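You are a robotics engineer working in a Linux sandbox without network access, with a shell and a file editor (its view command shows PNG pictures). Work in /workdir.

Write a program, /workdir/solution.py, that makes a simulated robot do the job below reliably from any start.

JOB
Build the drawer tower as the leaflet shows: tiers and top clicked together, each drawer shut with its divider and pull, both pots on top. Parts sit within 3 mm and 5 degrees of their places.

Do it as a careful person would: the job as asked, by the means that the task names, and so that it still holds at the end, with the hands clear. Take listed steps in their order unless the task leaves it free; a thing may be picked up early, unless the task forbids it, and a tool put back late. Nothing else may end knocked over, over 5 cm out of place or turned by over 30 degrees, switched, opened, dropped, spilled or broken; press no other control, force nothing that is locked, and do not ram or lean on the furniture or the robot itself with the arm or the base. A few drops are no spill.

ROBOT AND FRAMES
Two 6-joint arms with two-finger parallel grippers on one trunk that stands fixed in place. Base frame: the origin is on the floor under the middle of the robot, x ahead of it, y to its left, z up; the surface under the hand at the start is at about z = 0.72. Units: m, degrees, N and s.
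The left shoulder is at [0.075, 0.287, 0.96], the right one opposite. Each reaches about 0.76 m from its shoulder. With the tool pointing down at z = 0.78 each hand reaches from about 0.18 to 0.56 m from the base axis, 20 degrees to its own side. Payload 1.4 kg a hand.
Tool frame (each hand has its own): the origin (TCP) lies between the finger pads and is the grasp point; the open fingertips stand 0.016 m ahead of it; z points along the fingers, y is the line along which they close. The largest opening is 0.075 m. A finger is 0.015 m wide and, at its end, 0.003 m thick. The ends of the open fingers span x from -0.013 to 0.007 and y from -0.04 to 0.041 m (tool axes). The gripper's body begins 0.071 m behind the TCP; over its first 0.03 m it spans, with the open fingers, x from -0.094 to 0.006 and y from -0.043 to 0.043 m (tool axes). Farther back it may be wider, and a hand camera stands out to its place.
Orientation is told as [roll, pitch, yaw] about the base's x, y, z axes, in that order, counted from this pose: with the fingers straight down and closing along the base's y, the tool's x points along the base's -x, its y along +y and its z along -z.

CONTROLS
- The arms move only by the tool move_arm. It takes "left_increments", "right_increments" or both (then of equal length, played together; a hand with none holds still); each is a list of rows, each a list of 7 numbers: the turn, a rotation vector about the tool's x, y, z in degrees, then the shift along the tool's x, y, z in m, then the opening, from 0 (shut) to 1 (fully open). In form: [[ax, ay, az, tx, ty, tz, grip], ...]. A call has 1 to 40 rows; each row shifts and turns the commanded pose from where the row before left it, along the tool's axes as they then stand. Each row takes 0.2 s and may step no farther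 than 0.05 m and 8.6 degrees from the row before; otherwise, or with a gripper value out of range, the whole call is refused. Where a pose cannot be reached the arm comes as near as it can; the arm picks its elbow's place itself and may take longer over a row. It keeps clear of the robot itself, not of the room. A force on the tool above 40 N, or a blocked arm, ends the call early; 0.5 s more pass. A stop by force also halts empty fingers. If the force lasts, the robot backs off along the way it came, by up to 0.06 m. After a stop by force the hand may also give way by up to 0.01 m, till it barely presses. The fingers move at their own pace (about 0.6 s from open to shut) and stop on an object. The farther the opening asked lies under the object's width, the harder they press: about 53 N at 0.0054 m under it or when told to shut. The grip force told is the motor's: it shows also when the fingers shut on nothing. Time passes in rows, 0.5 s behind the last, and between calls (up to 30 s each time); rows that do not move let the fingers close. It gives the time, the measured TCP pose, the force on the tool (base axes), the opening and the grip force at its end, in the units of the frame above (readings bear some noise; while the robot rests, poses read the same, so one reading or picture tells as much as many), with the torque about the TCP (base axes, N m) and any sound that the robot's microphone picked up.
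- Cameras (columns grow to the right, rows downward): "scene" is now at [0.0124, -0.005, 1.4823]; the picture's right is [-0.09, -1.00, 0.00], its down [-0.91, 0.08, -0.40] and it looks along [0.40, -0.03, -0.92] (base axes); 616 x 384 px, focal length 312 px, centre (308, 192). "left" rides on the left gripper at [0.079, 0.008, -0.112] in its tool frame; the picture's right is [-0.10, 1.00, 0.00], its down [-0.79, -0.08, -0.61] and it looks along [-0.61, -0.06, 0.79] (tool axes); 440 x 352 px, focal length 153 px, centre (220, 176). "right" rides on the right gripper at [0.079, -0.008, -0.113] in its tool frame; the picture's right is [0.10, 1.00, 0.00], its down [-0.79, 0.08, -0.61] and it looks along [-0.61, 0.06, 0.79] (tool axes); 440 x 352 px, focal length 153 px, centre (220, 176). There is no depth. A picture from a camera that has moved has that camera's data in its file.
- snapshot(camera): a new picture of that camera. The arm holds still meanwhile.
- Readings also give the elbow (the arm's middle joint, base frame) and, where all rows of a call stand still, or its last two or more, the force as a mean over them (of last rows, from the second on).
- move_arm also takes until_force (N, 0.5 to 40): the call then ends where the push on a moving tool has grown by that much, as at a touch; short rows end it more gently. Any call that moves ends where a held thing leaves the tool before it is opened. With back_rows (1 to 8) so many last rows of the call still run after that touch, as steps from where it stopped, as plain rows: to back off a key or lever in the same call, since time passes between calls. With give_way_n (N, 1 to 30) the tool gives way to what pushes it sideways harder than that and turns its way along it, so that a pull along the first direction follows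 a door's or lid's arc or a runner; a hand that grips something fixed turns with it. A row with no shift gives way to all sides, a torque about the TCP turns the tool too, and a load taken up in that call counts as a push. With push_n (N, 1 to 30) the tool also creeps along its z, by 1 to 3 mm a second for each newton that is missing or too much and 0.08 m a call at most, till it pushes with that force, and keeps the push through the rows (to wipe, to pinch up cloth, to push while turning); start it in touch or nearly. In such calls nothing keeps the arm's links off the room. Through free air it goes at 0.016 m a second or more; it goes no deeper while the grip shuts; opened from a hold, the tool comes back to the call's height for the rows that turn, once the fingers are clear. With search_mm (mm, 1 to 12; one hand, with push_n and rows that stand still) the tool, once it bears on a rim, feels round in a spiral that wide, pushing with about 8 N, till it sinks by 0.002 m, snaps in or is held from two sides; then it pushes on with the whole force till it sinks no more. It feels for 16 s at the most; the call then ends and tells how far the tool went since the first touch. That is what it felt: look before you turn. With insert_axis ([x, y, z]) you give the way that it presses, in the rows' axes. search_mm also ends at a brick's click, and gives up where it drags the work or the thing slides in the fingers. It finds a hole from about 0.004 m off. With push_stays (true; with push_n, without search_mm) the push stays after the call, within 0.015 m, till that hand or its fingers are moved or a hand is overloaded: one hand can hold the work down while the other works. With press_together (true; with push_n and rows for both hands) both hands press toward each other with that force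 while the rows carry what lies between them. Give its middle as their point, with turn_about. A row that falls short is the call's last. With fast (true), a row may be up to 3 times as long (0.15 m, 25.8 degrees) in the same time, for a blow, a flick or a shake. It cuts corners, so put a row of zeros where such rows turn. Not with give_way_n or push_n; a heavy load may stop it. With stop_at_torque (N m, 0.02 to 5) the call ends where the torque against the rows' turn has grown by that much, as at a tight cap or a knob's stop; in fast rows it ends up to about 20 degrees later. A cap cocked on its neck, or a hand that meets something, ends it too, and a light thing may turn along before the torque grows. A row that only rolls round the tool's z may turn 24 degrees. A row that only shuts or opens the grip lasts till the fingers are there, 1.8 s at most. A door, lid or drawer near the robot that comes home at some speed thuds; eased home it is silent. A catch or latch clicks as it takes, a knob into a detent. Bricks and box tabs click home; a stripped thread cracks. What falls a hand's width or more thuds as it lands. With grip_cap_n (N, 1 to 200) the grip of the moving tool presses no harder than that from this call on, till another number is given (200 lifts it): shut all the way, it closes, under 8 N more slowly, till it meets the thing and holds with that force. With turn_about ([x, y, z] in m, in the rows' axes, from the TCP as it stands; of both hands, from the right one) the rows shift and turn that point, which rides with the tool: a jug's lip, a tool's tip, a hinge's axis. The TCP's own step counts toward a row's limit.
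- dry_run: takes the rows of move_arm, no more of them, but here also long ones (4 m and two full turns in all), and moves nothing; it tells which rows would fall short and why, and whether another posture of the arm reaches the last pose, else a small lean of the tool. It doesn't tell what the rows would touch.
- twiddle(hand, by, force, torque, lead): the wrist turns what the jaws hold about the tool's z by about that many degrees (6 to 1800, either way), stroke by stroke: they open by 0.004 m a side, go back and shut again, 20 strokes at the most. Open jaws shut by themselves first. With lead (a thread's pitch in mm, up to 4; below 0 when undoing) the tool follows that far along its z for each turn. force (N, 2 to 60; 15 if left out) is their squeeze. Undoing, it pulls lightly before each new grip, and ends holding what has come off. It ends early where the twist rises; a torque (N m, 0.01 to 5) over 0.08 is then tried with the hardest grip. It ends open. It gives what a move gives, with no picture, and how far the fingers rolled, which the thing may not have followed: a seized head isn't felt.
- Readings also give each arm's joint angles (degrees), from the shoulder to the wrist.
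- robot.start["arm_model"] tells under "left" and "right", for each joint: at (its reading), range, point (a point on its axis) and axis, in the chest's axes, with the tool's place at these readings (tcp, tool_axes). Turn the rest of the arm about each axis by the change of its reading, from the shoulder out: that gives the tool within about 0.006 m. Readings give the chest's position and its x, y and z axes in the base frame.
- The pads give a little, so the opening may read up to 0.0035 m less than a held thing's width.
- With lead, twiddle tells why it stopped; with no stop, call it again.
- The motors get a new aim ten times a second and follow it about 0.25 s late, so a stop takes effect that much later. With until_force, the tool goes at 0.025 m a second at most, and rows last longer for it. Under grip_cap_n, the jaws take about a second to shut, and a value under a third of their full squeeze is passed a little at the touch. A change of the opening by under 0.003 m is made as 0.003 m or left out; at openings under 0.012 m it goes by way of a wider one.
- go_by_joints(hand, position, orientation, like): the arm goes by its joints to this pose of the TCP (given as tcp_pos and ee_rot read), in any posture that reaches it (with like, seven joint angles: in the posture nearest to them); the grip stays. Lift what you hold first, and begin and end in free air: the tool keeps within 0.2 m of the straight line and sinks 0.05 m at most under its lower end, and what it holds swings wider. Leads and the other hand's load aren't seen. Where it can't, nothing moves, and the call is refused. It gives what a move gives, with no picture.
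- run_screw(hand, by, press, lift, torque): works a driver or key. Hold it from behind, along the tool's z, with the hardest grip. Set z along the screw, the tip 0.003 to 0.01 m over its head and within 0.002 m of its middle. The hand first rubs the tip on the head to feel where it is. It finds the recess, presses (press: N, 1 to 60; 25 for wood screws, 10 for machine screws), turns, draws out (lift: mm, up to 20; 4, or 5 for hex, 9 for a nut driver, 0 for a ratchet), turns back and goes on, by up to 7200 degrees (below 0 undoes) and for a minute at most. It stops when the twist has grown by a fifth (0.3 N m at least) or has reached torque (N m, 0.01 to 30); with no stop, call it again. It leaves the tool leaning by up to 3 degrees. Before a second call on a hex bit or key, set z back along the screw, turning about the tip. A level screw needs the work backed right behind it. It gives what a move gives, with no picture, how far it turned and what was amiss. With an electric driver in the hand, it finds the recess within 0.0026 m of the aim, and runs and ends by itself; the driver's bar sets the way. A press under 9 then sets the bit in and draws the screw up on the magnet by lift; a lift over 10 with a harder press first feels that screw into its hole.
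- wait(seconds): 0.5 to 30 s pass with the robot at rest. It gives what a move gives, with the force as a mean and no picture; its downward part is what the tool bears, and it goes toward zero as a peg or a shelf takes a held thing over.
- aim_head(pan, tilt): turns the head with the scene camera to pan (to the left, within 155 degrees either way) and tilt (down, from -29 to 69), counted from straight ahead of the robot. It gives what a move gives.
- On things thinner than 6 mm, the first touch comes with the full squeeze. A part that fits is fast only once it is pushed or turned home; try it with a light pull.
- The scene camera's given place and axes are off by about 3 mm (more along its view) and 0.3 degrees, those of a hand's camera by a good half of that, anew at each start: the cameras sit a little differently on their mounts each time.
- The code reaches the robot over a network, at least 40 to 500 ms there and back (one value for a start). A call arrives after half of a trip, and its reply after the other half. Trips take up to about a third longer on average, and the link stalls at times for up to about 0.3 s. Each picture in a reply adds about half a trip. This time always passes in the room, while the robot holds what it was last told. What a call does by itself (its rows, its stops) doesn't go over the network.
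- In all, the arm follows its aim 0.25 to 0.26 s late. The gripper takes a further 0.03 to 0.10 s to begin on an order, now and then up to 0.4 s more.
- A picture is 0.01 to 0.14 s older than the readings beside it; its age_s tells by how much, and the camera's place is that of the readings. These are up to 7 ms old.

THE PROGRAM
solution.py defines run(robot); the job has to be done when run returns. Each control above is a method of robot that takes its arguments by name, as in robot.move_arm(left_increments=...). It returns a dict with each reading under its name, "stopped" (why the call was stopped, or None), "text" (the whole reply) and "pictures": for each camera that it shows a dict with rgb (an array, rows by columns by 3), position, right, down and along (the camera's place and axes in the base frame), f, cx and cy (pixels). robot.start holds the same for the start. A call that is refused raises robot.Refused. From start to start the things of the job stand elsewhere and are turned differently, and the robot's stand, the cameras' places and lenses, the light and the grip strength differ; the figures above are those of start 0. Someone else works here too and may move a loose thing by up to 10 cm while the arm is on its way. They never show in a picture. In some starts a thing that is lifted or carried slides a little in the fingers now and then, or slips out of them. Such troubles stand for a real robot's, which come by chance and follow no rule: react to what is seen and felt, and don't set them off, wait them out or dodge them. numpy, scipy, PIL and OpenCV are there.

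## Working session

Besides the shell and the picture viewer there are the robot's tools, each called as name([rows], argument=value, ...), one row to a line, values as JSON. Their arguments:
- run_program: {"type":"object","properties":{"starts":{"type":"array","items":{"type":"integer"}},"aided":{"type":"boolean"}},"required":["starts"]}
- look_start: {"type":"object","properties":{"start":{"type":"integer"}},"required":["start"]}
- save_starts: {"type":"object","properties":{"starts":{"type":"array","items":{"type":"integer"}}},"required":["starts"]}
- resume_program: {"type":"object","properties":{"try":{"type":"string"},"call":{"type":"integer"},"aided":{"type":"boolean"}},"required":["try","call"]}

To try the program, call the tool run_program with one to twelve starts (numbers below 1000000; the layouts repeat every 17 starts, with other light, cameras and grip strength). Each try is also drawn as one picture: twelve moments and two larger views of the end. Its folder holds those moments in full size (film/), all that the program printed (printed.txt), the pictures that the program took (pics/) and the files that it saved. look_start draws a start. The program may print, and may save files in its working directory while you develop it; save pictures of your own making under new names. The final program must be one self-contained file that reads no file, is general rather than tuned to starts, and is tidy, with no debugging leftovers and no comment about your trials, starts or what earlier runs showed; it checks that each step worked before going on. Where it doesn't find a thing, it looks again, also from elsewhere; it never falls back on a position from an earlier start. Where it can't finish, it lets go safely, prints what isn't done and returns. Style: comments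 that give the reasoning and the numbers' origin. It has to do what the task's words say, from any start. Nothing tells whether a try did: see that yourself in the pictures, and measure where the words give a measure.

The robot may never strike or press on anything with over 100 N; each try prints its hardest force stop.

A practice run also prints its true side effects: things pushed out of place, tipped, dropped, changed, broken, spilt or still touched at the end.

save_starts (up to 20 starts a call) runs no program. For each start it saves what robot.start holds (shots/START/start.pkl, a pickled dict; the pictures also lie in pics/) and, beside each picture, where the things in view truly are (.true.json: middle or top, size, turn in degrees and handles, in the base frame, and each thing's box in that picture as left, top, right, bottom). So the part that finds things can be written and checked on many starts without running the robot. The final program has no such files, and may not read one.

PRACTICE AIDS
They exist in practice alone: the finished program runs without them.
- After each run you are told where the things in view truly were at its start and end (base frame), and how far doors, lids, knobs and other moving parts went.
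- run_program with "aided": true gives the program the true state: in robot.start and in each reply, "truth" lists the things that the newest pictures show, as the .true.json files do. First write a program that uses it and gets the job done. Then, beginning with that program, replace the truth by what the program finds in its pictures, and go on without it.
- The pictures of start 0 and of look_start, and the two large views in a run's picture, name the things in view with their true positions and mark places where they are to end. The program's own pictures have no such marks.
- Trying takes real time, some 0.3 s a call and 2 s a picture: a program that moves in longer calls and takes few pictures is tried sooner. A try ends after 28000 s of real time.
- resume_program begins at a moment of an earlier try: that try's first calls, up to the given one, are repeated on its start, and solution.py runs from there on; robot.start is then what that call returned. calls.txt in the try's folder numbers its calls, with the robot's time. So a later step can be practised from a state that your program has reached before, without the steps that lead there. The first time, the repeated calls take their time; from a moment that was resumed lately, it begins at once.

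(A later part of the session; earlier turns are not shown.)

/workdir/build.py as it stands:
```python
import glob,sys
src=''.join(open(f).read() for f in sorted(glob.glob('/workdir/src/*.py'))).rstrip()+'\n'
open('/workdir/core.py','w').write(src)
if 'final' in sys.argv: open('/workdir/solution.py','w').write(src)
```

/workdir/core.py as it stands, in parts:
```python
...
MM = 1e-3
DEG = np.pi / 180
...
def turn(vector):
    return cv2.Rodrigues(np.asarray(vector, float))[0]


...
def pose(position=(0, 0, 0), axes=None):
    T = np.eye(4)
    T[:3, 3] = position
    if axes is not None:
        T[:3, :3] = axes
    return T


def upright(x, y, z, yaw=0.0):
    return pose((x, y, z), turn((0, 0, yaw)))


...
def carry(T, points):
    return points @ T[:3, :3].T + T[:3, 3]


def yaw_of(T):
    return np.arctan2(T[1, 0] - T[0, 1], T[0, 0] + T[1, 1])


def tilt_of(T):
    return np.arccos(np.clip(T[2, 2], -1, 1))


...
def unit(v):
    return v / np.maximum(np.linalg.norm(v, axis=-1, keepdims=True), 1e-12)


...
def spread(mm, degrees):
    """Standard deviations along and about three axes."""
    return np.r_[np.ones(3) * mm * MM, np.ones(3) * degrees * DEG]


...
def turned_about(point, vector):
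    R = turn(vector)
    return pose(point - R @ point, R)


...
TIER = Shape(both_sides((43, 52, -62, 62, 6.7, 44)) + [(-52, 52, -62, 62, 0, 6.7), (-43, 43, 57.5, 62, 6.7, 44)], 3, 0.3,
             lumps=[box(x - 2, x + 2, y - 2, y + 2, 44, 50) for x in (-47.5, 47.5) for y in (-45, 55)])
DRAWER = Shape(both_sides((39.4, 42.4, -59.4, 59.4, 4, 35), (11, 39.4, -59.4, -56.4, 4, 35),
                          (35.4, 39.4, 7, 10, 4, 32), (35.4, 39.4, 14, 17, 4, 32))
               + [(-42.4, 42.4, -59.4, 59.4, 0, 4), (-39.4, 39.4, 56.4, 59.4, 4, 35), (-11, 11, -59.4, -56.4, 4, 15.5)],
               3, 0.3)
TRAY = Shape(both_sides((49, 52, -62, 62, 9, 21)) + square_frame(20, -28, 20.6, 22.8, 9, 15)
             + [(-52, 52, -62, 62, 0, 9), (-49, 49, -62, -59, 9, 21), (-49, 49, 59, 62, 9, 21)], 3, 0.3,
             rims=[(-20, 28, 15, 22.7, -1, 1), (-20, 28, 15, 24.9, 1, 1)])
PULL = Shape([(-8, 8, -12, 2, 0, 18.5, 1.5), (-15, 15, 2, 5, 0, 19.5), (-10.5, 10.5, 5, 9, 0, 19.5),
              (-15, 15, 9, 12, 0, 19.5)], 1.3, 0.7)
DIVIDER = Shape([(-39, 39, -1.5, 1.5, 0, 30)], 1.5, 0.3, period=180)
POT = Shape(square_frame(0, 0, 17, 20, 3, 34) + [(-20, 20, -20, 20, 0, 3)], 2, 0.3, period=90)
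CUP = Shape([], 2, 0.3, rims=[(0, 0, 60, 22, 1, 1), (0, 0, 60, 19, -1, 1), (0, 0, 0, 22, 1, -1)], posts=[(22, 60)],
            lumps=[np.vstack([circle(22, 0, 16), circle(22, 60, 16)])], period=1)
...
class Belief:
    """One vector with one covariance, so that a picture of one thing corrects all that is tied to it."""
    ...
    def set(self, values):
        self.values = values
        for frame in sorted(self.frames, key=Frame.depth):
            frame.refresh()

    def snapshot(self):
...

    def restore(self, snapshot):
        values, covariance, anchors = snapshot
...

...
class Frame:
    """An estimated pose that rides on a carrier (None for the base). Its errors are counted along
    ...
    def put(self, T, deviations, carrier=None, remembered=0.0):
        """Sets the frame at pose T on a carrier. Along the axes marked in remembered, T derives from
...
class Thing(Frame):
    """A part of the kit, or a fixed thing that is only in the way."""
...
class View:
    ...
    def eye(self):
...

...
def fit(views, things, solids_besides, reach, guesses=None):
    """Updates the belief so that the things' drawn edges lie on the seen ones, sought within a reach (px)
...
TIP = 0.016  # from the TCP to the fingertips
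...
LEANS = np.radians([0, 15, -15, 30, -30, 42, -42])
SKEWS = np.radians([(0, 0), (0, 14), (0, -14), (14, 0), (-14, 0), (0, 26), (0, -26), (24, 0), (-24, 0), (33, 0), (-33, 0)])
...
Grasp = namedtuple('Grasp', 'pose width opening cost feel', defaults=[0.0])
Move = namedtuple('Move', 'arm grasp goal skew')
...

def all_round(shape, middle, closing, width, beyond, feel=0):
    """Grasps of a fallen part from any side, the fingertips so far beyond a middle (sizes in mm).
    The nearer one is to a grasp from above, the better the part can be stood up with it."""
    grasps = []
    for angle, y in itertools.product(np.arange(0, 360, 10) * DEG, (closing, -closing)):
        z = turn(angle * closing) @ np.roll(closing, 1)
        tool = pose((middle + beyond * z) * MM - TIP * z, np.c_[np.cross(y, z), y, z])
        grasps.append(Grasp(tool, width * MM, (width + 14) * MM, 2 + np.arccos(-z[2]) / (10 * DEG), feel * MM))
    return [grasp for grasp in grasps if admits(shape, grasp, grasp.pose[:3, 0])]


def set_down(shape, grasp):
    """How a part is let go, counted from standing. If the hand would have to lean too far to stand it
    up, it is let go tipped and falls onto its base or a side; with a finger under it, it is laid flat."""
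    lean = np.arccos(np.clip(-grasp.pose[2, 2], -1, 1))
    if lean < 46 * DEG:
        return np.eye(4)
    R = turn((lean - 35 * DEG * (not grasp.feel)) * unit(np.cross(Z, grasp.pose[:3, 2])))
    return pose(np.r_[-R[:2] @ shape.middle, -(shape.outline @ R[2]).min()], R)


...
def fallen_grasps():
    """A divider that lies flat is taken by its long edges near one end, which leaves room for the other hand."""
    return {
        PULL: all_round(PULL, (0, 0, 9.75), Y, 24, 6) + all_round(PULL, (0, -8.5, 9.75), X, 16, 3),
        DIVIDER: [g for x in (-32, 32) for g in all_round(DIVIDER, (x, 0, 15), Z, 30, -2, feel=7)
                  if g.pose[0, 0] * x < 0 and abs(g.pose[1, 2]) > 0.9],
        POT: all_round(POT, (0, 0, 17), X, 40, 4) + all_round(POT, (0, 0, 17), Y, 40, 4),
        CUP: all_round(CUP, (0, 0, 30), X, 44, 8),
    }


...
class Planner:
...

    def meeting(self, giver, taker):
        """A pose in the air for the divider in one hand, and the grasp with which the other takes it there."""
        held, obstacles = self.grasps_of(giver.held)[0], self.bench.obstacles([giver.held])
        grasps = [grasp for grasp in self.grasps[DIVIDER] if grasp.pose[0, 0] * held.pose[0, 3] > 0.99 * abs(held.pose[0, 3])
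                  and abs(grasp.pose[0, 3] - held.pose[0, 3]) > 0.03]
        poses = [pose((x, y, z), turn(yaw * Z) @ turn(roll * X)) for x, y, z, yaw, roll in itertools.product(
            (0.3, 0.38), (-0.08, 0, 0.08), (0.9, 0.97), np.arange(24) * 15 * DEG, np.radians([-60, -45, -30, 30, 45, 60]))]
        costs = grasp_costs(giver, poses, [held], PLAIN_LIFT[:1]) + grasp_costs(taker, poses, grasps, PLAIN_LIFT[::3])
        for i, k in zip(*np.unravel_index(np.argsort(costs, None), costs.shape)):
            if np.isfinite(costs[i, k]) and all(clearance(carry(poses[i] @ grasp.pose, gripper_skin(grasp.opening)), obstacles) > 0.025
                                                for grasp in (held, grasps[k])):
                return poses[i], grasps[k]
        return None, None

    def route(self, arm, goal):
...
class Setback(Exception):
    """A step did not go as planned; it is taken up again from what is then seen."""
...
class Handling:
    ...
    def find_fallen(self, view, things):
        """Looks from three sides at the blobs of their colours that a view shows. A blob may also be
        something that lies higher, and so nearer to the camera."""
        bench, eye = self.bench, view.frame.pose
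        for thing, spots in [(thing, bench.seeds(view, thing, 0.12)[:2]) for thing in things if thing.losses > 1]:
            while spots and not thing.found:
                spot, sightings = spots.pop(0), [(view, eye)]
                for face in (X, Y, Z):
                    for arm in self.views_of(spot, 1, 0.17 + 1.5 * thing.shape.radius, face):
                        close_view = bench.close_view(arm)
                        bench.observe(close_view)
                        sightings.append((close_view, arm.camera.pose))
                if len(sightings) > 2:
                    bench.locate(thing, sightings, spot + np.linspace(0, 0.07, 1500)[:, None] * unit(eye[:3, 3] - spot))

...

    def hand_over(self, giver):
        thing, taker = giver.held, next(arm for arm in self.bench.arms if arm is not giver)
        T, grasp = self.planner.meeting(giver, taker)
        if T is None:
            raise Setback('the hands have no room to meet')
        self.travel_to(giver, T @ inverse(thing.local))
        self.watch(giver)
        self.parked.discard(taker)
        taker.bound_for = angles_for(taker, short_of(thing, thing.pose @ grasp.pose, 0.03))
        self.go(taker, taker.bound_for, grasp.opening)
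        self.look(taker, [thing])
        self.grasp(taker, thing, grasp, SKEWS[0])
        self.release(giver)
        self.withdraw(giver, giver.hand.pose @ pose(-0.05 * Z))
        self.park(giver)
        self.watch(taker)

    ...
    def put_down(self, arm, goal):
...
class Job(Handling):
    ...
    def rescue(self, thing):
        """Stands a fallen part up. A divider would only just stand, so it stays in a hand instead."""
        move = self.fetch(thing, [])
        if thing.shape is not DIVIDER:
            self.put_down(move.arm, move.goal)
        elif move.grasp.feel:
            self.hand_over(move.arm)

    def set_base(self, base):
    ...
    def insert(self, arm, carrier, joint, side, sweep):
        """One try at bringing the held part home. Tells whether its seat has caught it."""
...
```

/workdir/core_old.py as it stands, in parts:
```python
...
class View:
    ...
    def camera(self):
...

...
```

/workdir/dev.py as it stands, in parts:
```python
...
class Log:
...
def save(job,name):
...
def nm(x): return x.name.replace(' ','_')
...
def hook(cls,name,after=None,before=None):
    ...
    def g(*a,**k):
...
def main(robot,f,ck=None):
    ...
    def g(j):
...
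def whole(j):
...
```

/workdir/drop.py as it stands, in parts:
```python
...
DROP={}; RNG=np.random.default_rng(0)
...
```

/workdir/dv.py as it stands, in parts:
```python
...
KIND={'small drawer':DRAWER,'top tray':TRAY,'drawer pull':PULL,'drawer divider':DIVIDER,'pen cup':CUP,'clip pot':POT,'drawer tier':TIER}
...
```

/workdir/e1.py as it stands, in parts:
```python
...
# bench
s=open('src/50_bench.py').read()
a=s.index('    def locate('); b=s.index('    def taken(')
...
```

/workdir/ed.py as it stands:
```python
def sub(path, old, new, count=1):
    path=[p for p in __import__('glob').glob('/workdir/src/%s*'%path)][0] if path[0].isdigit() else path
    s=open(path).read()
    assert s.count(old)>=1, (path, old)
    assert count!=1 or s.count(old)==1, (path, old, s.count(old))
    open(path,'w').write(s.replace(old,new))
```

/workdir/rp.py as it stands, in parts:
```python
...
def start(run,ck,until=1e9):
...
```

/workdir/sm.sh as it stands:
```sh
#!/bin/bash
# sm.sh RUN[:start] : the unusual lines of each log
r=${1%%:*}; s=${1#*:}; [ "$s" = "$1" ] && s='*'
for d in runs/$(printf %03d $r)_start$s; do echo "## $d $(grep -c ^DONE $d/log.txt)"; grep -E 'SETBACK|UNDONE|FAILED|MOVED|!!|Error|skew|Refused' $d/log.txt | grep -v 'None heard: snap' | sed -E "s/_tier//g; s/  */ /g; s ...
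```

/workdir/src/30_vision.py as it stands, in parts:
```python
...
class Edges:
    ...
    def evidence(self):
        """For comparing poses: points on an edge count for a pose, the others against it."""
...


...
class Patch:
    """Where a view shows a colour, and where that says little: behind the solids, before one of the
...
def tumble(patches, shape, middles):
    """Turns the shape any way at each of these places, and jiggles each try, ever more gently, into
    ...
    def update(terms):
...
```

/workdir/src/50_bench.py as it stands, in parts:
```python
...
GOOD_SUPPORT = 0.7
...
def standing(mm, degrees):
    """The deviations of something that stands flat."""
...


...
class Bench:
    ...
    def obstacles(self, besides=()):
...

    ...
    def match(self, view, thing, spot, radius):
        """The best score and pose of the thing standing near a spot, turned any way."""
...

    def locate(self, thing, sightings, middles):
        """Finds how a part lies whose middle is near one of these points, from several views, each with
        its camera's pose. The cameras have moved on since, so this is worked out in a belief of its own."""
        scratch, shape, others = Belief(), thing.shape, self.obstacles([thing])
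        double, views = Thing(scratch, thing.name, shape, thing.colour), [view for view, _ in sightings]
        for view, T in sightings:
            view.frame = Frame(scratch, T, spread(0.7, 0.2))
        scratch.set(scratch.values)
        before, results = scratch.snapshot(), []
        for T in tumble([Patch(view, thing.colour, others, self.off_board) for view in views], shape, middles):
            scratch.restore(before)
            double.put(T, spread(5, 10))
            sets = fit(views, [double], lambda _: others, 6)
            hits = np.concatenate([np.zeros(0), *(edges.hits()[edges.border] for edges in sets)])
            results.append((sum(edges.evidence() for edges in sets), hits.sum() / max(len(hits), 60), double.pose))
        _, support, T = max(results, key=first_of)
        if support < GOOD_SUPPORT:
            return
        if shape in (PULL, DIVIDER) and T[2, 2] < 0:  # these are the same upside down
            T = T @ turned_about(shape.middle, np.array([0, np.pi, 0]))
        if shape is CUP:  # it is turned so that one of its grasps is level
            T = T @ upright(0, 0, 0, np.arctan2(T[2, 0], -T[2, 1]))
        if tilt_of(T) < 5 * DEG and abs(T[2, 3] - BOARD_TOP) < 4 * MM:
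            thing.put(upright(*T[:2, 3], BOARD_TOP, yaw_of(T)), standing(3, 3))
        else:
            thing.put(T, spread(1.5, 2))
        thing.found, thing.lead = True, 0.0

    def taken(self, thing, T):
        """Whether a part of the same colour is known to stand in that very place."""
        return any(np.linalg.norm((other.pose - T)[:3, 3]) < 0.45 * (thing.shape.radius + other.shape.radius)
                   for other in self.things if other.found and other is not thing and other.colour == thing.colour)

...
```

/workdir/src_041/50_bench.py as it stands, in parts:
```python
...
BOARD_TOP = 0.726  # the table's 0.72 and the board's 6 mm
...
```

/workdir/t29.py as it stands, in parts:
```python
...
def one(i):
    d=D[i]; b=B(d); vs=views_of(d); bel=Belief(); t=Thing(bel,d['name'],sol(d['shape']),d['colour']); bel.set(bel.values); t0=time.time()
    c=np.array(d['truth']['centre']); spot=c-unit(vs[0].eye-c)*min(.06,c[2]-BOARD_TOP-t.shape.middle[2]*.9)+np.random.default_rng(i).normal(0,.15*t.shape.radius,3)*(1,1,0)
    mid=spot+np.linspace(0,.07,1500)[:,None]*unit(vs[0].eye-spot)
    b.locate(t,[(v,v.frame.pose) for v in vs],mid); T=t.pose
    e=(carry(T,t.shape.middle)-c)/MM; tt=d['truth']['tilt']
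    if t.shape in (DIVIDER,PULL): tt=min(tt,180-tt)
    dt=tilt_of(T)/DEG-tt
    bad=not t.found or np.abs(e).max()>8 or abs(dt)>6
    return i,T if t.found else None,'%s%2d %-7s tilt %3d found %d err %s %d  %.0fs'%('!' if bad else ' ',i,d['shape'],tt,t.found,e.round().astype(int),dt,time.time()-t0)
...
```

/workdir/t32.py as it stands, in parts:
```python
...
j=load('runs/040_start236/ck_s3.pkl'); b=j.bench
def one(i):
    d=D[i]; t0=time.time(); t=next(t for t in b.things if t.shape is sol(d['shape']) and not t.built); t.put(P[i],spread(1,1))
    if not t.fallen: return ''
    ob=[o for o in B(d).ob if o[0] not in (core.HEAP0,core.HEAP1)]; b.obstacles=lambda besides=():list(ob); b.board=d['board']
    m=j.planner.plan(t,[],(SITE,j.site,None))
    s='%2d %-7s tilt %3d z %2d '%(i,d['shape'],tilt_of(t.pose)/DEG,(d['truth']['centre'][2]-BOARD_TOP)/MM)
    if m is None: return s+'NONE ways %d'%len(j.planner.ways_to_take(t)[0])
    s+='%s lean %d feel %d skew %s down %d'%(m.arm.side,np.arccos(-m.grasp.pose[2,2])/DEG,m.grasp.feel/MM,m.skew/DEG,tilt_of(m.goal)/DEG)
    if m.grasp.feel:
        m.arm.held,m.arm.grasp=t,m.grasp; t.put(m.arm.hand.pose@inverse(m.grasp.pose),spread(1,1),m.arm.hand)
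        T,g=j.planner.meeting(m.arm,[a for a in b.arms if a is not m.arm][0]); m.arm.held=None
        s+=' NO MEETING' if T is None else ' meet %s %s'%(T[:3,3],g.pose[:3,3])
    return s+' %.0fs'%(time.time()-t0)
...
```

View /workdir/v/a.png

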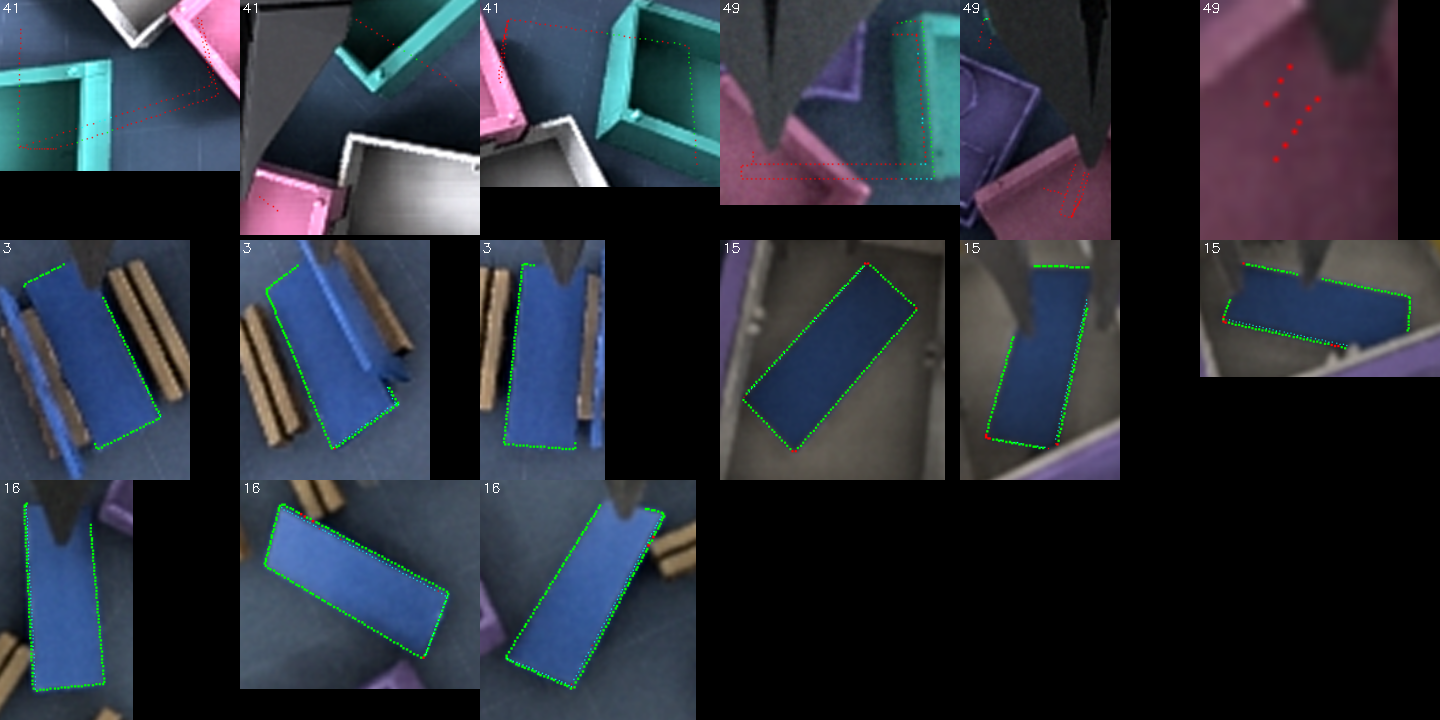

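```bash
cd /workdir && python3 - <<'EOF'
from ed import sub
s=open('src/50_bench.py').read()
a=s.index('    def locate('); b=s.index('    def taken(')
s=s[:a]+'''    def locate(self, thing, sightings, spot):
        """Finds how a part lies from several views, each with its camera's pose; the first shows it over
        a spot. The cameras have moved on since, so this is worked out in a belief of its own."""
        scratch, shape, others = Belief(), thing.shape, self.obstacles([thing])
        double, views = Thing(scratch, thing.name, shape, thing.colour), [view for view, _ in sightings]
        for view, T in sightings:
            view.frame = Frame(scratch, T, spread(0.7, 0.2))
        scratch.set(scratch.values)
        before, results = scratch.snapshot(), []
        middles = spot + np.linspace(0, 0.08, 1500)[:, None] * unit(views[0].eye - spot)  # it may lie on something
        guesses = tumble([Patch(view, thing.colour, others, self.off_board) for view in views], shape, middles)
        for T in guesses + [self.match(view, thing, spot, 0.4 * shape.radius + 0.008)[1] for view in views[1:]]:
            scratch.restore(before)
            double.put(T, spread(5, 10))
            sets = fit(views, [double], lambda _: others, 6)
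            hits, T = np.concatenate([np.zeros(0), *(edges.hits()[edges.border] for edges in sets)]), double.pose
            if shape in (PULL, DIVIDER) and T[2, 2] < 0:  # these are the same upside down
                T = T @ turned_about(shape.middle, np.array([0, np.pi, 0]))
            stands = tilt_of(T) < 6 * DEG and abs(T[2, 3] - BOARD_TOP) < 4 * MM  # the likeliest way to lie
            results.append(((1 + 0.1 * stands) * sum(edges.evidence() for edges in sets), hits.sum() / max(len(hits), 60), stands, T))
        _, support, stands, T = max(results, key=first_of)
        if support > GOOD_SUPPORT:
            if stands:
                thing.put(upright(*T[:2, 3], BOARD_TOP, yaw_of(T)), standing(3, 3))
            else:  # a cup is counted as turned so that its grasps across x are level
                thing.put(T @ upright(0, 0, 0, np.arctan2(T[2, 0], -T[2, 1]) * (shape is CUP)), spread(1.5, 2))
            thing.found, thing.lead = True, 0.0

'''+s[b:]
open('src/50_bench.py','w').write(s)
sub('70','bench.locate(thing, sightings, spot + np.linspace(0, 0.07, 1500)[:, None] * unit(eye[:3, 3] - spot))','bench.locate(thing, sightings, spot)')
sub('70','''        """Looks from three sides at the blobs of their colours that a view shows. A blob may also be
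        something that lies higher, and so nearer to the camera."""''','''        """Looks from three sides at the blobs of their colours that a view shows."""''')
sub('t29.py',"for v in vs],mid)","for v in vs],spot)")
sub('60','def all_round(shape, middle, closing, width, beyond, feel=0):','def all_round(shape, middle, closing, width, beyond):')
sub('60',', 2 + np.arccos(-z[2]) / (10 * DEG), feel * MM))',', 2 + np.arccos(-z[2]) / (10 * DEG)))')
sub('60','''def set_down(''','''def flat_pinches():
    """Grasps of a divider that lies flat: across its long edges, and best near one end, with the
    fingers' broad side outward. That leaves room for the other hand."""
    grasps = []
    for (spot, cost), end, face, lean, short in itertools.product(((32, 6), (38, 7), (8, 11), (-8, 11)), (1, -1), (1, -1), LEANS[:3], (2, 6)):
        R = turn(lean * Z) @ np.c_[-end * X, end * face * Z, face * Y]
        tool = pose(np.array([end * spot, -face * short, 15]) * MM - TIP * R[:, 2], R)
        grasps.append(Grasp(tool, 30 * MM, 42 * MM, cost + short / 4 + abs(lean) / (10 * DEG), (short + 5) * MM))
    return grasps


def set_down(''')
sub('60','''    """A divider that lies flat is taken by its long edges near one end, which leaves room for the other hand."""
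''','')
sub('60','''        DIVIDER: [g for x in (-32, 32) for g in all_round(DIVIDER, (x, 0, 15), Z, 30, -2, feel=7)
                  if g.pose[0, 0] * x < 0 and abs(g.pose[1, 2]) > 0.9],
''','''        DIVIDER: flat_pinches(),
''')
sub('60','''    def meeting(self, giver, taker):
        """A pose in the air for the divider in one hand, and the grasp with which the other takes it there."""
''','''    def meeting(self, giver):
        """A pose in the air for the divider in one hand, and the move with which the other takes it there; or None.
        With their narrow sides facing, the robot lets its hands come to 3 cm from each other."""
        taker = next(arm for arm in self.bench.arms if arm is not giver)
''')
sub('60','''        poses = [pose((x, y, z), turn(yaw''','''        if not grasps:
            return None
        poses = [pose((x, y, z), turn(yaw''')
sub('60','''                return poses[i], grasps[k]
        return None, None
''','''                return Move(taker, grasps[k], poses[i], SKEWS[0])
        return None
''')
sub('60',"A pose in the air for the divider in one hand, and the move with which the other takes it there; or None.","How the other hand can take the divider over, with the pose in the air at which they meet; or None.")
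sub('70','''    def hand_over(self, giver):
        thing, taker = giver.held, next(arm for arm in self.bench.arms if arm is not giver)
        T, grasp = self.planner.meeting(giver, taker)
        if T is None:
            raise Setback('the hands have no room to meet')
''','''    def hand_over(self, giver, move):
        thing, (taker, grasp, T, skew) = giver.held, move
''')
sub('70','self.grasp(taker, thing, grasp, SKEWS[0])','self.grasp(taker, thing, grasp, skew)')
sub('80','''        if thing.shape is not DIVIDER:
            self.put_down(move.arm, move.goal)
        elif move.grasp.feel:
            self.hand_over(move.arm)
''','''        if move.grasp.feel and (meeting := self.planner.meeting(move.arm)):
            self.hand_over(move.arm, meeting)
        elif move.grasp.feel or thing.shape is not DIVIDER:
            self.put_down(move.arm, move.goal)
''')
sub('t32.py',"T,g=j.planner.meeting(m.arm,[a for a in b.arms if a is not m.arm][0])","mm=j.planner.meeting(m.arm); T,g=(mm.goal,mm.grasp) if mm else (None,0)")
sub('t32.py',"s+='%s lean %d feel %d","s+='x %d '%(m.grasp.pose[0,3]/MM)+'%s lean %d feel %d")
EOF
python3 build.py; time python3 t29.py '[i for i in range(50) if i not in (34,41,49)]'; python3 t32.py 'range(50)' | grep -E 'DIV|PULL|NONE'
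```

```text
!17 DIVIDER tilt  90 found 1 err [-4 -1 -1] -9  5s
 2 DIVIDER tilt  89 z  1 x 32 right lean 90 feel 7 skew [0. 0.] down 90 meet [0.3  0.08 0.9 ] [-0.008  0.     0.033] 2s
 3 DIVIDER tilt  84 z  1 NONE ways 0
 4 DIVIDER tilt  58 z 70 x -4 left lean 14 feel 0 skew [-24.   0.] down 0 2s
 7 DIVIDER tilt  80 z 28 x -32 left lean 90 feel 7 skew [0. 0.] down 90 meet [0.3  0.08 0.9 ] [0.008 0.    0.033] 2s
 9 DIVIDER tilt  86 z 17 x 32 right lean 90 feel 7 skew [0. 0.] down 90 meet [0.3  0.08 0.9 ] [-0.008  0.     0.033] 3s
15 DIVIDER tilt  88 z 12 x -3 left lean 90 feel 11 skew [0. 0.] down 90 NO MEETING 0s
16 DIVIDER tilt  72 z  6 x -27 right lean 90 feel 11 skew [0. 0.] down 90 meet [0.3 0.  0.9] [0.008 0.    0.033] 1s
17 DIVIDER tilt  80 z  1 x 32 right lean 90 feel 11 skew [0. 0.] down 90 meet [0.3  0.08 0.9 ] [0.    0.    0.033] 3s
24 DIVIDER tilt  82 z  8 x 32 right lean 90 feel 11 skew [0. 0.] down 90 meet [0.3  0.08 0.9 ] [0.    0.    0.033] 1s
26 DIVIDER tilt  83 z  6 x 32 right lean 90 feel 11 skew [0. 0.] down 90 meet [0.3  0.08 0.9 ] [0.    0.    0.033] 2s
27 DIVIDER tilt  87 z 12 x -32 right lean 90 feel 7 skew [0. 0.] down 90 meet [0.3  0.08 0.9 ] [0.    0.    0.033] 1s
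43 DIVIDER tilt  89 z  1 x 32 right lean 90 feel 7 skew [0. 0.] down 90 meet [0.3  0.08 0.9 ] [0.    0.    0.033] 2s
44 DIVIDER tilt  87 z 29 x 32 left lean 90 feel 7 skew [0. 0.] down 90 meet [0.3  0.08 0.97] [-0.008  0.     0.033] 2s
45 DIVIDER tilt  89 z  1 x -12 right lean 90 feel 11 skew [0. 0.] down 90 NO MEETING 0s
real	3m14.029s
user	5m59.158s
sys	0m15.327s
```

```bash
cd /workdir && python3 - <<'EOF'
from ed import sub
sub('60','((32, 6), (38, 7), (8, 11), (-8, 11))','((32, 6), (38, 7), (8, 20), (-8, 20))')
EOF
cat > drop2.py <<'EOF'
"""dev: the whole job, letting go of parts in mid-carry"""
from dev import *
import drop
from drop import DROP
P={DIVIDER:.7,PULL:.2,POT:.8,CUP:.8,TIER:.25,DRAWER:.25,TRAY:.3}; DONE=set(); SEED=[0]
def _f(r,j,t,goals,waiting=()):
    if goals and id(t) not in DONE and j.bench.tiers[0].built:
        DONE.add(id(t)); DROP['now']=drop.RNG.random()<P[t.shape]
hook(Job,'fetch',_f)
hook(Job,'insert',None,lambda *a:DROP.update(now=False))
def _loc(r,b,t,s,spot):
    tr=[x for x in b.robot.truth or [] if KIND.get(x['name']) is t.shape]; c=carry(t.pose,t.shape.middle) if t.found else spot
    x=min(tr,key=lambda x:np.linalg.norm(c-x['centre']),default=None)
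    print(' LOCATE n=%d'%b.robot.n,nm(t),'views',len(s),'found',t.found,'fallen',t.fallen,'tilt %d'%(tilt_of(t.pose)/DEG),*(['true tilt %d z %d err'%(x['tilt'],(x['centre'][2]-BOARD_TOP)/MM),((c-x['centre'])/MM).round()] if x else []))
hook(Bench,'locate',_loc)
hook(Job,'hand_over',lambda r,j,g,m:print(' HANDED n=%d'%j.bench.robot.n),lambda j,g,m:print(' hand_over n=%d'%j.bench.robot.n,m.goal[:3,3]))
hook(Job,'rescue',lambda r,j,t:print(' RESCUED',nm(t)),lambda j,t:save(j,'r%d'%j.bench.robot.n))
def dropping(j):
    drop.RNG=np.random.default_rng(SEED[0]+int(abs(j.bench.robot.start['right_tcp_pos'][0]*1e4+j.bench.head.pose[0,3]*1e5))); whole(j)
EOF
cat > md.sh <<'EOF'
#!/bin/bash
# md.sh seed : dev solution.py that drops things
cd /workdir; python3 build.py
cat > solution.py <<F
import sys; sys.path.insert(0,'/workdir')
from drop2 import *
FAILS[0]=${2:-5}; SEED[0]=$1; $3
def run(robot): main(robot,dropping)
F
EOF
chmod +x md.sh; ./md.sh 1; sed -i 's/SETBACK|UNDONE|FAILED/DROP|LOCATE|HANDED|RESCUED|SETBACK|UNDONE|FAILED/' sm.sh
```

```text
(no output)
```

run_program(starts=[2], aided=true)

```text
start 2: the program ran to its end; ended at 954 s after 481 calls; force stops 0; side effects: none; picture: runs/047_start2/film.png
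truly, at the start (base frame, m): drawer tier middle [0.522, 0.004, 0.751], turned -91.0 degrees; drawer pull middle [0.339, -0.223, 0.736], turned -103.0 degrees; small drawer middle [0.336, 0.172, 0.743], turned -139.0 degrees; drawer divider middle [0.571, -0.297, 0.741], turned -91.0 degrees; drawer pull middle [0.291, -0.215, 0.736], turned -63.0 degrees; small drawer middle [0.346, -0.047, 0.743], turned -87.0 degrees; drawer divider middle [0.519, -0.296, 0.741], turned -91.0 degrees; drawer divider middle [0.467, -0.295, 0.741], turned -91.0 degrees; drawer pull middle [0.32, -0.308, 0.736], turned 21.0 degrees; small drawer middle [0.336, 0.401, 0.743], turned 151.0 degrees; pen cup middle [0.404, -0.189, 0.756], turned -79.0 degrees; clip pot middle [0.358, 0.063, 0.743], turned -79.0 degrees; drawer tier middle [0.573, 0.354, 0.751], turned -96.0 degrees; drawer tier middle [0.497, 0.149, 0.751], turned 83.0 degrees; top tray middle [0.531, -0.137, 0.736], turned -81.0 degrees; work board middle [0.452, 0.006, 0.727], turned -91.0 degrees
truly, at the end (base frame, m): drawer tier middle [0.356, -0.02, 0.751], turned -45.0 degrees; drawer pull middle [0.308, -0.067, 0.757], turned -45.0 degrees; small drawer middle [0.355, -0.021, 0.75], turned -45.0 degrees; drawer pull middle [0.308, -0.066, 0.802], turned -45.0 degrees; small drawer middle [0.355, -0.02, 0.795], turned -45.0 degrees; drawer pull middle [0.309, -0.067, 0.846], turned -45.0 degrees; small drawer middle [0.355, -0.021, 0.839], turned -45.0 degrees; pen cup middle [0.362, 0.014, 0.898], turned 146.0 degrees; clip pot middle [0.35, -0.053, 0.885], turned -45.0 degrees; drawer tier middle [0.356, -0.02, 0.795], turned -45.0 degrees; drawer tier middle [0.356, -0.02, 0.839], turned -45.0 degrees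; top tray middle [0.356, -0.02, 0.869], turned -45.0 degrees
```

```bash
cd /workdir && ./sm.sh 47 170 3 50
```

```text
## runs/047_start2 1
!! [111 t=231 move_arm] None heard: thud
DROP divider row 4 of 12 at [ 0.444 -0.156 0.809] n=111
SETBACK n=113 the divider has slipped out [build_in, travel_to, travel, go, check_grip]
 LOCATE n=124 divider views 4 found True fallen True tilt 37 true tilt 37 z 12 err [-3. -2. 0.]
 grasp divider right skew [24. 0.] [12. 0. 34.] x [ 1. 0. -0.3] w 2.4 n=131
 RESCUED divider
DROP pink tier row 9 of 17 at [0.424 0.115 0.808] n=156
SETBACK n=158 the pink tier has slipped out [build_in, travel_to, travel, go, check_grip]
 LOCATE n=169 pink views 4 found True fallen True tilt 5 true tilt 5 z 74 err [-2. -2. -1.]
 RESCUED pink
DROP divider row 3 of 34 at [ 0.508 -0.275 0.834] n=259
SETBACK n=261 the divider has slipped out [build_in, travel_to, travel, go, check_grip]
 LOCATE n=272 divider views 4 found True fallen True tilt 1 true tilt 0 z 24 err [-2. -2. -1.]
 RESCUED divider
!! [448 t=869 move_arm] None heard: thud
DROP pen cup row 9 of 14 at [ 0.378 -0.022 0.93 ] n=448
SETBACK n=450 the pen cup has slipped out [build_in, travel_to, travel, go, check_grip]
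```

```bash
cd /workdir && sed -n '/DROP pen/,$p' runs/047_start2/log.txt | cut -c1-150 | head -24
```

```text
DROP pen cup row 9 of 14 at [ 0.378 -0.022  0.93 ] n=448
SETBACK n=450 the pen cup has slipped out ['advance', 'build_in', 'travel_to', 'travel', 'go', 'check_grip']
== checkpoint b450 call 450 t=871 real 1155
Setback: the pen cup has slipped out
 survey n=454 0 wanted; not met: []
  look 456 0.1s top_tray:80/0.91/0.90 teal_tier:48/1.00/1.00 pink_tier:45/0.80/0.80
 survey n=456 1 wanted; not met: []
STEP pen_cup [ 0.4   -0.079] n=456
  look 458 0.1s top_tray:90/0.97/0.94 teal_tier:63/1.00/1.00 pink_tier:43/0.98/0.98 purple_tier:25/1.00/1.00
 grasp pen_cup right  [ 3. -7. 53.] x [-0.3  0.8  0.5] w 42.0 n=461
  look 464 0.1s pen_cup:65/1.00/1.00 top_tray:105/0.92/0.95 LOST:teal_tier LOST:pink_tier LOST:purple_tier
  look 467 0.1s pen_cup:65/0.98/0.99 top_tray:109/0.97/0.98 LOST:teal_tier LOST:pink_tier LOST:purple_tier
  look 470 0.2s pen_cup:65/0.98/0.99 top_tray:103/1.00/0.99 LOST:teal_tier LOST:pink_tier LOST:purple_tier
 insert pen_cup 1 OK [ 0.7  0.2 -0.9  0.2  0.1  0. ] true [0.2 0.3 0.5 0. ] tilt 1
  look 473 0.1s top_tray:122/0.93/0.96 pen_cup:69/1.00/1.00 LOST:teal_tier LOST:pink_tier LOST:purple_tier
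 built pen_cup [ 0.2  0.2 -0.  -0.   0.   0. ] true [0.2 0.3 0.5 0. ] tilt 0
== checkpoint s14 call 473 t=932 real 1246
 shut 0.836
  look 475 0.2s top_tray:124/0.98/0.93 teal_tier:99/0.98/0.98 pink_tier:110/0.91/0.93 purple_tier:100/0.98/0.97 drawer:32/1.00/1.00 drawer:32/1.00/0.9
 shut ok [('-0.1', 'true [ 0.   0.1 -0.2  0. ] tilt 0'), ('-0.3', 'true [-0.7  0.8  0.8  0. ] tilt 0'), ('0.3', 'true [0.  0.1 0.8 0. ] tilt 0')]
 shut 0.792
  look 477 0.2s top_tray:144/0.96/0.90 teal_tier:62/1.00/0.97 pink_tier:56/0.98/0.96 purple_tier:36/0.94/0.93 drawer:42/1.00/1.00 drawer:31/1.00/1.00 
 shut ok [('0.1', 'true [ 0.   0.1 -0.2  0. ] tilt 0'), ('0.8', 'true [-0.7  0.8  0.8  0. ] tilt 0'), ('0.0', 'true [0.  0.1 0.8 0. ] tilt 0')]
 shut 0.747
```

run_program(starts=[3,4,5,6,7,8], aided=true)

```text
start 3: the program ran to its end; ended at 1238 s after 643 calls; force stops 0; side effects: none; picture: runs/048_start3/film.png
truly, at the start (base frame, m): drawer tier middle [0.48, -0.08, 0.751], turned -90.0 degrees; drawer pull middle [0.297, -0.324, 0.736], turned -65.0 degrees; small drawer middle [0.296, 0.156, 0.743], turned -134.0 degrees; drawer divider middle [0.535, -0.38, 0.741], turned -90.0 degrees; drawer pull middle [0.286, -0.411, 0.736], turned -28.0 degrees; small drawer middle [0.305, -0.135, 0.743], turned -86.0 degrees; drawer divider middle [0.483, -0.38, 0.741], turned -90.0 degrees; drawer divider middle [0.431, -0.38, 0.741], turned -90.0 degrees; drawer pull middle [0.377, -0.267, 0.736], turned 31.0 degrees; small drawer middle [0.302, 0.328, 0.743], turned 159.0 degrees; pen cup middle [0.247, -0.253, 0.756], turned 140.0 degrees; clip pot middle [0.358, -0.037, 0.743], turned 63.0 degrees; drawer tier middle [0.534, 0.246, 0.751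], turned -152.0 degrees; drawer tier middle [0.495, 0.075, 0.751], turned -86.0 degrees; top tray middle [0.545, -0.22, 0.736], turned -111.0 degrees; work board middle [0.41, -0.08, 0.727], turned -90.0 degrees
truly, at the end (base frame, m): drawer tier middle [0.339, -0.024, 0.751], turned -45.0 degrees; drawer pull middle [0.291, -0.07, 0.802], turned -46.0 degrees; small drawer middle [0.338, -0.025, 0.795], turned -46.0 degrees; drawer pull middle [0.29, -0.07, 0.846], turned -46.0 degrees; small drawer middle [0.338, -0.025, 0.75], turned -46.0 degrees; drawer pull middle [0.291, -0.071, 0.757], turned -46.0 degrees; small drawer middle [0.337, -0.024, 0.839], turned -46.0 degrees; pen cup middle [0.345, 0.01, 0.898], turned 14.0 degrees; clip pot middle [0.333, -0.058, 0.885], turned -46.0 degrees; drawer tier middle [0.339, -0.024, 0.795], turned -45.0 degrees; drawer tier middle [0.339, -0.024, 0.839], turned -46.0 degrees; top tray middle [0.339, -0.024, 0.869], turned -46.0 degrees

start 4: the program ran to its end; ended at 1793 s after 729 calls; force stops 0; side effects: none; picture: runs/048_start4/film.png
truly, at the start (base frame, m): drawer tier middle [0.514, 0.084, 0.751], turned 82.0 degrees; drawer pull middle [0.333, -0.235, 0.736], turned -79.0 degrees; small drawer middle [0.304, 0.229, 0.743], turned -102.0 degrees; drawer divider middle [0.527, -0.222, 0.741], turned -91.0 degrees; drawer pull middle [0.256, -0.254, 0.736], turned -51.0 degrees; small drawer middle [0.303, 0.029, 0.743], turned -87.0 degrees; drawer divider middle [0.475, -0.221, 0.741], turned -91.0 degrees; drawer divider middle [0.423, -0.219, 0.741], turned -91.0 degrees; drawer pull middle [0.239, -0.055, 0.736], turned -156.0 degrees; small drawer middle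 [0.346, 0.452, 0.743], turned -41.0 degrees; pen cup middle [0.372, -0.131, 0.756], turned -66.0 degrees; clip pot middle [0.299, 0.131, 0.743], turned 88.0 degrees; drawer tier middle [0.542, 0.411, 0.751], turned -177.0 degrees; drawer tier middle [0.498, 0.234, 0.751], turned -87.0 degrees; top tray middle [0.5, -0.044, 0.736], turned -95.0 degrees; work board middle [0.409, 0.081, 0.727], turned -91.0 degrees
truly, at the end (base frame, m): drawer tier middle [0.346, 0.0, 0.751], turned -45.0 degrees; drawer pull middle [0.298, -0.046, 0.802], turned -45.0 degrees; small drawer middle [0.344, -0.001, 0.75], turned -45.0 degrees; drawer divider middle [0.356, 0.008, 0.863], turned -47.0 degrees; drawer pull middle [0.298, -0.046, 0.846], turned -45.0 degrees; small drawer middle [0.345, -0.001, 0.795], turned -45.0 degrees; drawer pull middle [0.298, -0.047, 0.757], turned -45.0 degrees; small drawer middle [0.345, -0.001, 0.839], turned -45.0 degrees; pen cup middle [0.372, -0.131, 0.756], turned -66.0 degrees; clip pot middle [0.299, 0.131, 0.743], turned 88.0 degrees; drawer tier middle [0.346, 0.0, 0.795], turned -45.0 degrees; drawer tier middle [0.346, 0.0, 0.839], turned -45.0 degrees; top tray middle [0.5, -0.044, 0.736], turned -95.0 degrees

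start 5: the program ran to its end; ended at 1689 s after 687 calls; force stops 0; side effects: none; picture: runs/048_start5/film.png
truly, at the start (base frame, m): drawer tier middle [0.431, 0.018, 0.751], turned 14.0 degrees; drawer pull middle [0.313, -0.175, 0.736], turned 175.0 degrees; small drawer middle [0.254, 0.242, 0.743], turned -9.0 degrees; drawer divider middle [0.484, -0.274, 0.741], turned -92.0 degrees; drawer pull middle [0.306, -0.29, 0.736], turned -107.0 degrees; small drawer middle [0.263, -0.021, 0.743], turned -88.0 degrees; drawer divider middle [0.432, -0.272, 0.741], turned -92.0 degrees; drawer divider middle [0.38, -0.27, 0.741], turned -92.0 degrees; drawer pull middle [0.264, -0.266, 0.736], turned -2.0 degrees; small drawer middle [0.287, 0.398, 0.743], turned 63.0 degrees; pen cup middle [0.218, -0.164, 0.756], turned -148.0 degrees; clip pot middle [0.291, 0.125, 0.743], turned 93.0 degrees; drawer tier middle [0.463, 0.406, 0.751], turned 16.0 degrees; drawer tier middle [0.46, 0.182, 0.751], turned -88.0 degrees; top tray middle [0.449, -0.132, 0.736], turned -96.0 degrees; work board middle [0.37, 0.031, 0.727], turned -92.0 degrees
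truly, at the end (base frame, m): drawer tier middle [0.347, -0.016, 0.751], turned -46.0 degrees; drawer pull middle [0.299, -0.062, 0.757], turned -46.0 degrees; small drawer middle [0.346, -0.017, 0.75], turned -46.0 degrees; drawer pull middle [0.3, -0.063, 0.846], turned -45.0 degrees; small drawer middle [0.346, -0.017, 0.795], turned -45.0 degrees; drawer pull middle [0.299, -0.062, 0.802], turned -45.0 degrees; small drawer middle [0.346, -0.017, 0.839], turned -45.0 degrees; pen cup middle [0.219, -0.164, 0.756], turned -148.0 degrees; clip pot middle [0.357, 0.022, 0.892], turned 46.0 degrees; drawer tier middle [0.347, -0.016, 0.795], turned -45.0 degrees; drawer tier middle [0.347, -0.016, 0.839], turned -45.0 degrees; top tray middle [0.347, -0.016, 0.869], turned -45.0 degrees

start 6: the program ran to its end; ended at 624 s after 278 calls; force stops 0; side effects: none; picture: runs/048_start6/film.png
truly, at the start (base frame, m): drawer tier middle [0.483, -0.01, 0.751], turned -90.0 degrees; drawer pull middle [0.275, -0.36, 0.736], turned 34.0 degrees; small drawer middle [0.327, 0.169, 0.743], turned -94.0 degrees; drawer divider middle [0.541, -0.31, 0.741], turned -90.0 degrees; drawer pull middle [0.348, -0.187, 0.736], turned -57.0 degrees; small drawer middle [0.309, -0.067, 0.743], turned -86.0 degrees; drawer divider middle [0.489, -0.31, 0.741], turned -90.0 degrees; drawer divider middle [0.437, -0.31, 0.741], turned -90.0 degrees; drawer pull middle [0.354, -0.318, 0.736], turned -67.0 degrees; small drawer middle [0.314, 0.366, 0.743], turned -71.0 degrees; pen cup middle [0.364, -0.249, 0.756], turned 17.0 degrees; clip pot middle [0.301, 0.055, 0.743], turned 100.0 degrees; drawer tier middle [0.502, 0.317, 0.751], turned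 28.0 degrees; drawer tier middle [0.494, 0.111, 0.751], turned -94.0 degrees; top tray middle [0.53, -0.147, 0.736], turned -173.0 degrees; work board middle [0.413, -0.011, 0.727], turned -90.0 degrees
truly, at the end (base frame, m): drawer tier middle [0.356, -0.027, 0.751], turned -45.0 degrees; drawer pull middle [0.365, -0.383, 0.736], turned 29.0 degrees; small drawer middle [0.354, -0.028, 0.75], turned -45.0 degrees; drawer divider middle [0.541, -0.31, 0.741], turned -90.0 degrees; drawer pull middle [0.309, -0.074, 0.757], turned -45.0 degrees; small drawer middle [0.361, -0.441, 0.752], turned 172.0 degrees; drawer divider middle [0.489, -0.31, 0.741], turned -90.0 degrees; drawer pull middle [0.354, -0.318, 0.736], turned -67.0 degrees; small drawer middle [0.355, -0.028, 0.795], turned -44.0 degrees; pen cup middle [0.364, -0.249, 0.756], turned 17.0 degrees; clip pot middle [0.301, 0.055, 0.743], turned 100.0 degrees; drawer tier middle [0.356, -0.027, 0.795], turned -44.0 degrees; drawer tier middle [0.494, 0.111, 0.751], turned -94.0 degrees; top tray middle [0.53, -0.147, 0.736], turned -173.0 degrees

start 7: the program ran to its end; ended at 1295 s after 624 calls; force stops 0; side effects: tower cup on the floor; picture: runs/048_start7/film.png
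truly, at the start (base frame, m): drawer tier middle [0.43, 0.02, 0.751], turned -90.0 degrees; drawer pull middle [0.322, -0.204, 0.736], turned 60.0 degrees; small drawer middle [0.275, 0.2, 0.743], turned -94.0 degrees; drawer divider middle [0.485, -0.28, 0.741], turned -90.0 degrees; drawer pull middle [0.292, -0.256, 0.736], turned -81.0 degrees; small drawer middle [0.271, -0.016, 0.743], turned 34.0 degrees; drawer divider middle [0.433, -0.28, 0.741], turned -90.0 degrees; drawer divider middle [0.381, -0.28, 0.741], turned -90.0 degrees; drawer pull middle [0.186, -0.317, 0.736], turned -33.0 degrees; small drawer middle [0.222, 0.399, 0.743], turned -4.0 degrees; pen cup middle [0.215, -0.197, 0.756], turned 2.0 degrees; clip pot middle [0.257, 0.106, 0.743], turned -82.0 degrees; drawer tier middle [0.453, 0.426, 0.751], turned 103.0 degrees; drawer tier middle [0.468, 0.179, 0.751], turned -109.0 degrees; top tray middle [0.463, -0.112, 0.736], turned 98.0 degrees; work board middle [0.36, 0.02, 0.727], turned -90.0 degrees
truly, at the end (base frame, m): drawer tier middle [0.344, -0.019, 0.751], turned -45.0 degrees; drawer pull middle [0.296, -0.065, 0.757], turned -45.0 degrees; small drawer middle [0.343, -0.019, 0.75], turned -45.0 degrees; drawer pull middle [0.297, -0.066, 0.802], turned -45.0 degrees; small drawer middle [0.344, -0.02, 0.795], turned -45.0 degrees; drawer pull middle [0.297, -0.065, 0.846], turned -45.0 degrees; small drawer middle [0.343, -0.019, 0.839], turned -45.0 degrees; clip pot middle [0.339, -0.053, 0.885], turned -45.0 degrees; drawer tier middle [0.344, -0.019, 0.795], turned -45.0 degrees; drawer tier middle [0.344, -0.019, 0.839], turned -45.0 degrees; top tray middle [0.344, -0.019, 0.869], turned -45.0 degrees

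start 8: the program ran to its end; ended at 1091 s after 555 calls; force stops 0; side effects: none; picture: runs/048_start8/film.png
truly, at the start (base frame, m): drawer tier middle [0.535, -0.092, 0.751], turned 95.0 degrees; drawer pull middle [0.298, -0.208, 0.736], turned 115.0 degrees; small drawer middle [0.325, 0.1, 0.743], turned -94.0 degrees; drawer divider middle [0.535, -0.38, 0.741], turned -90.0 degrees; drawer pull middle [0.3, -0.382, 0.736], turned 63.0 degrees; small drawer middle [0.296, -0.044, 0.743], turned -1.0 degrees; drawer divider middle [0.483, -0.38, 0.741], turned -90.0 degrees; drawer divider middle [0.431, -0.38, 0.741], turned -90.0 degrees; drawer pull middle [0.291, -0.284, 0.736], turned 38.0 degrees; small drawer middle [0.349, 0.287, 0.743], turned 56.0 degrees; pen cup middle [0.389, -0.244, 0.756], turned -2.0 degrees; clip pot middle [0.408, -0.025, 0.743], turned -64.0 degrees; drawer tier middle [0.519, 0.324, 0.751], turned 139.0 degrees; drawer tier middle [0.509, 0.129, 0.751], turned 161.0 degrees; top tray middle [0.54, -0.24, 0.736], turned -15.0 degrees; work board middle [0.41, -0.08, 0.727], turned -90.0 degrees
truly, at the end (base frame, m): drawer tier middle [0.339, -0.046, 0.751], turned -45.0 degrees; drawer pull middle [0.292, -0.093, 0.757], turned -45.0 degrees; small drawer middle [0.338, -0.047, 0.75], turned -45.0 degrees; drawer divider middle [0.345, -0.038, 0.84], turned -45.0 degrees; drawer pull middle [0.291, -0.093, 0.846], turned -45.0 degrees; small drawer middle [0.337, -0.047, 0.839], turned -45.0 degrees; drawer pull middle [0.291, -0.092, 0.802], turned -45.0 degrees; small drawer middle [0.337, -0.046, 0.795], turned -45.0 degrees; pen cup middle [0.344, -0.012, 0.898], turned -92.0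 degrees; clip pot middle [0.333, -0.079, 0.885], turned -135.0 degrees; drawer tier middle [0.339, -0.046, 0.795], turned -45.0 degrees; drawer tier middle [0.339, -0.046, 0.839], turned -45.0 degrees; top tray middle [0.339, -0.046, 0.869], turned -45.0 degrees
```

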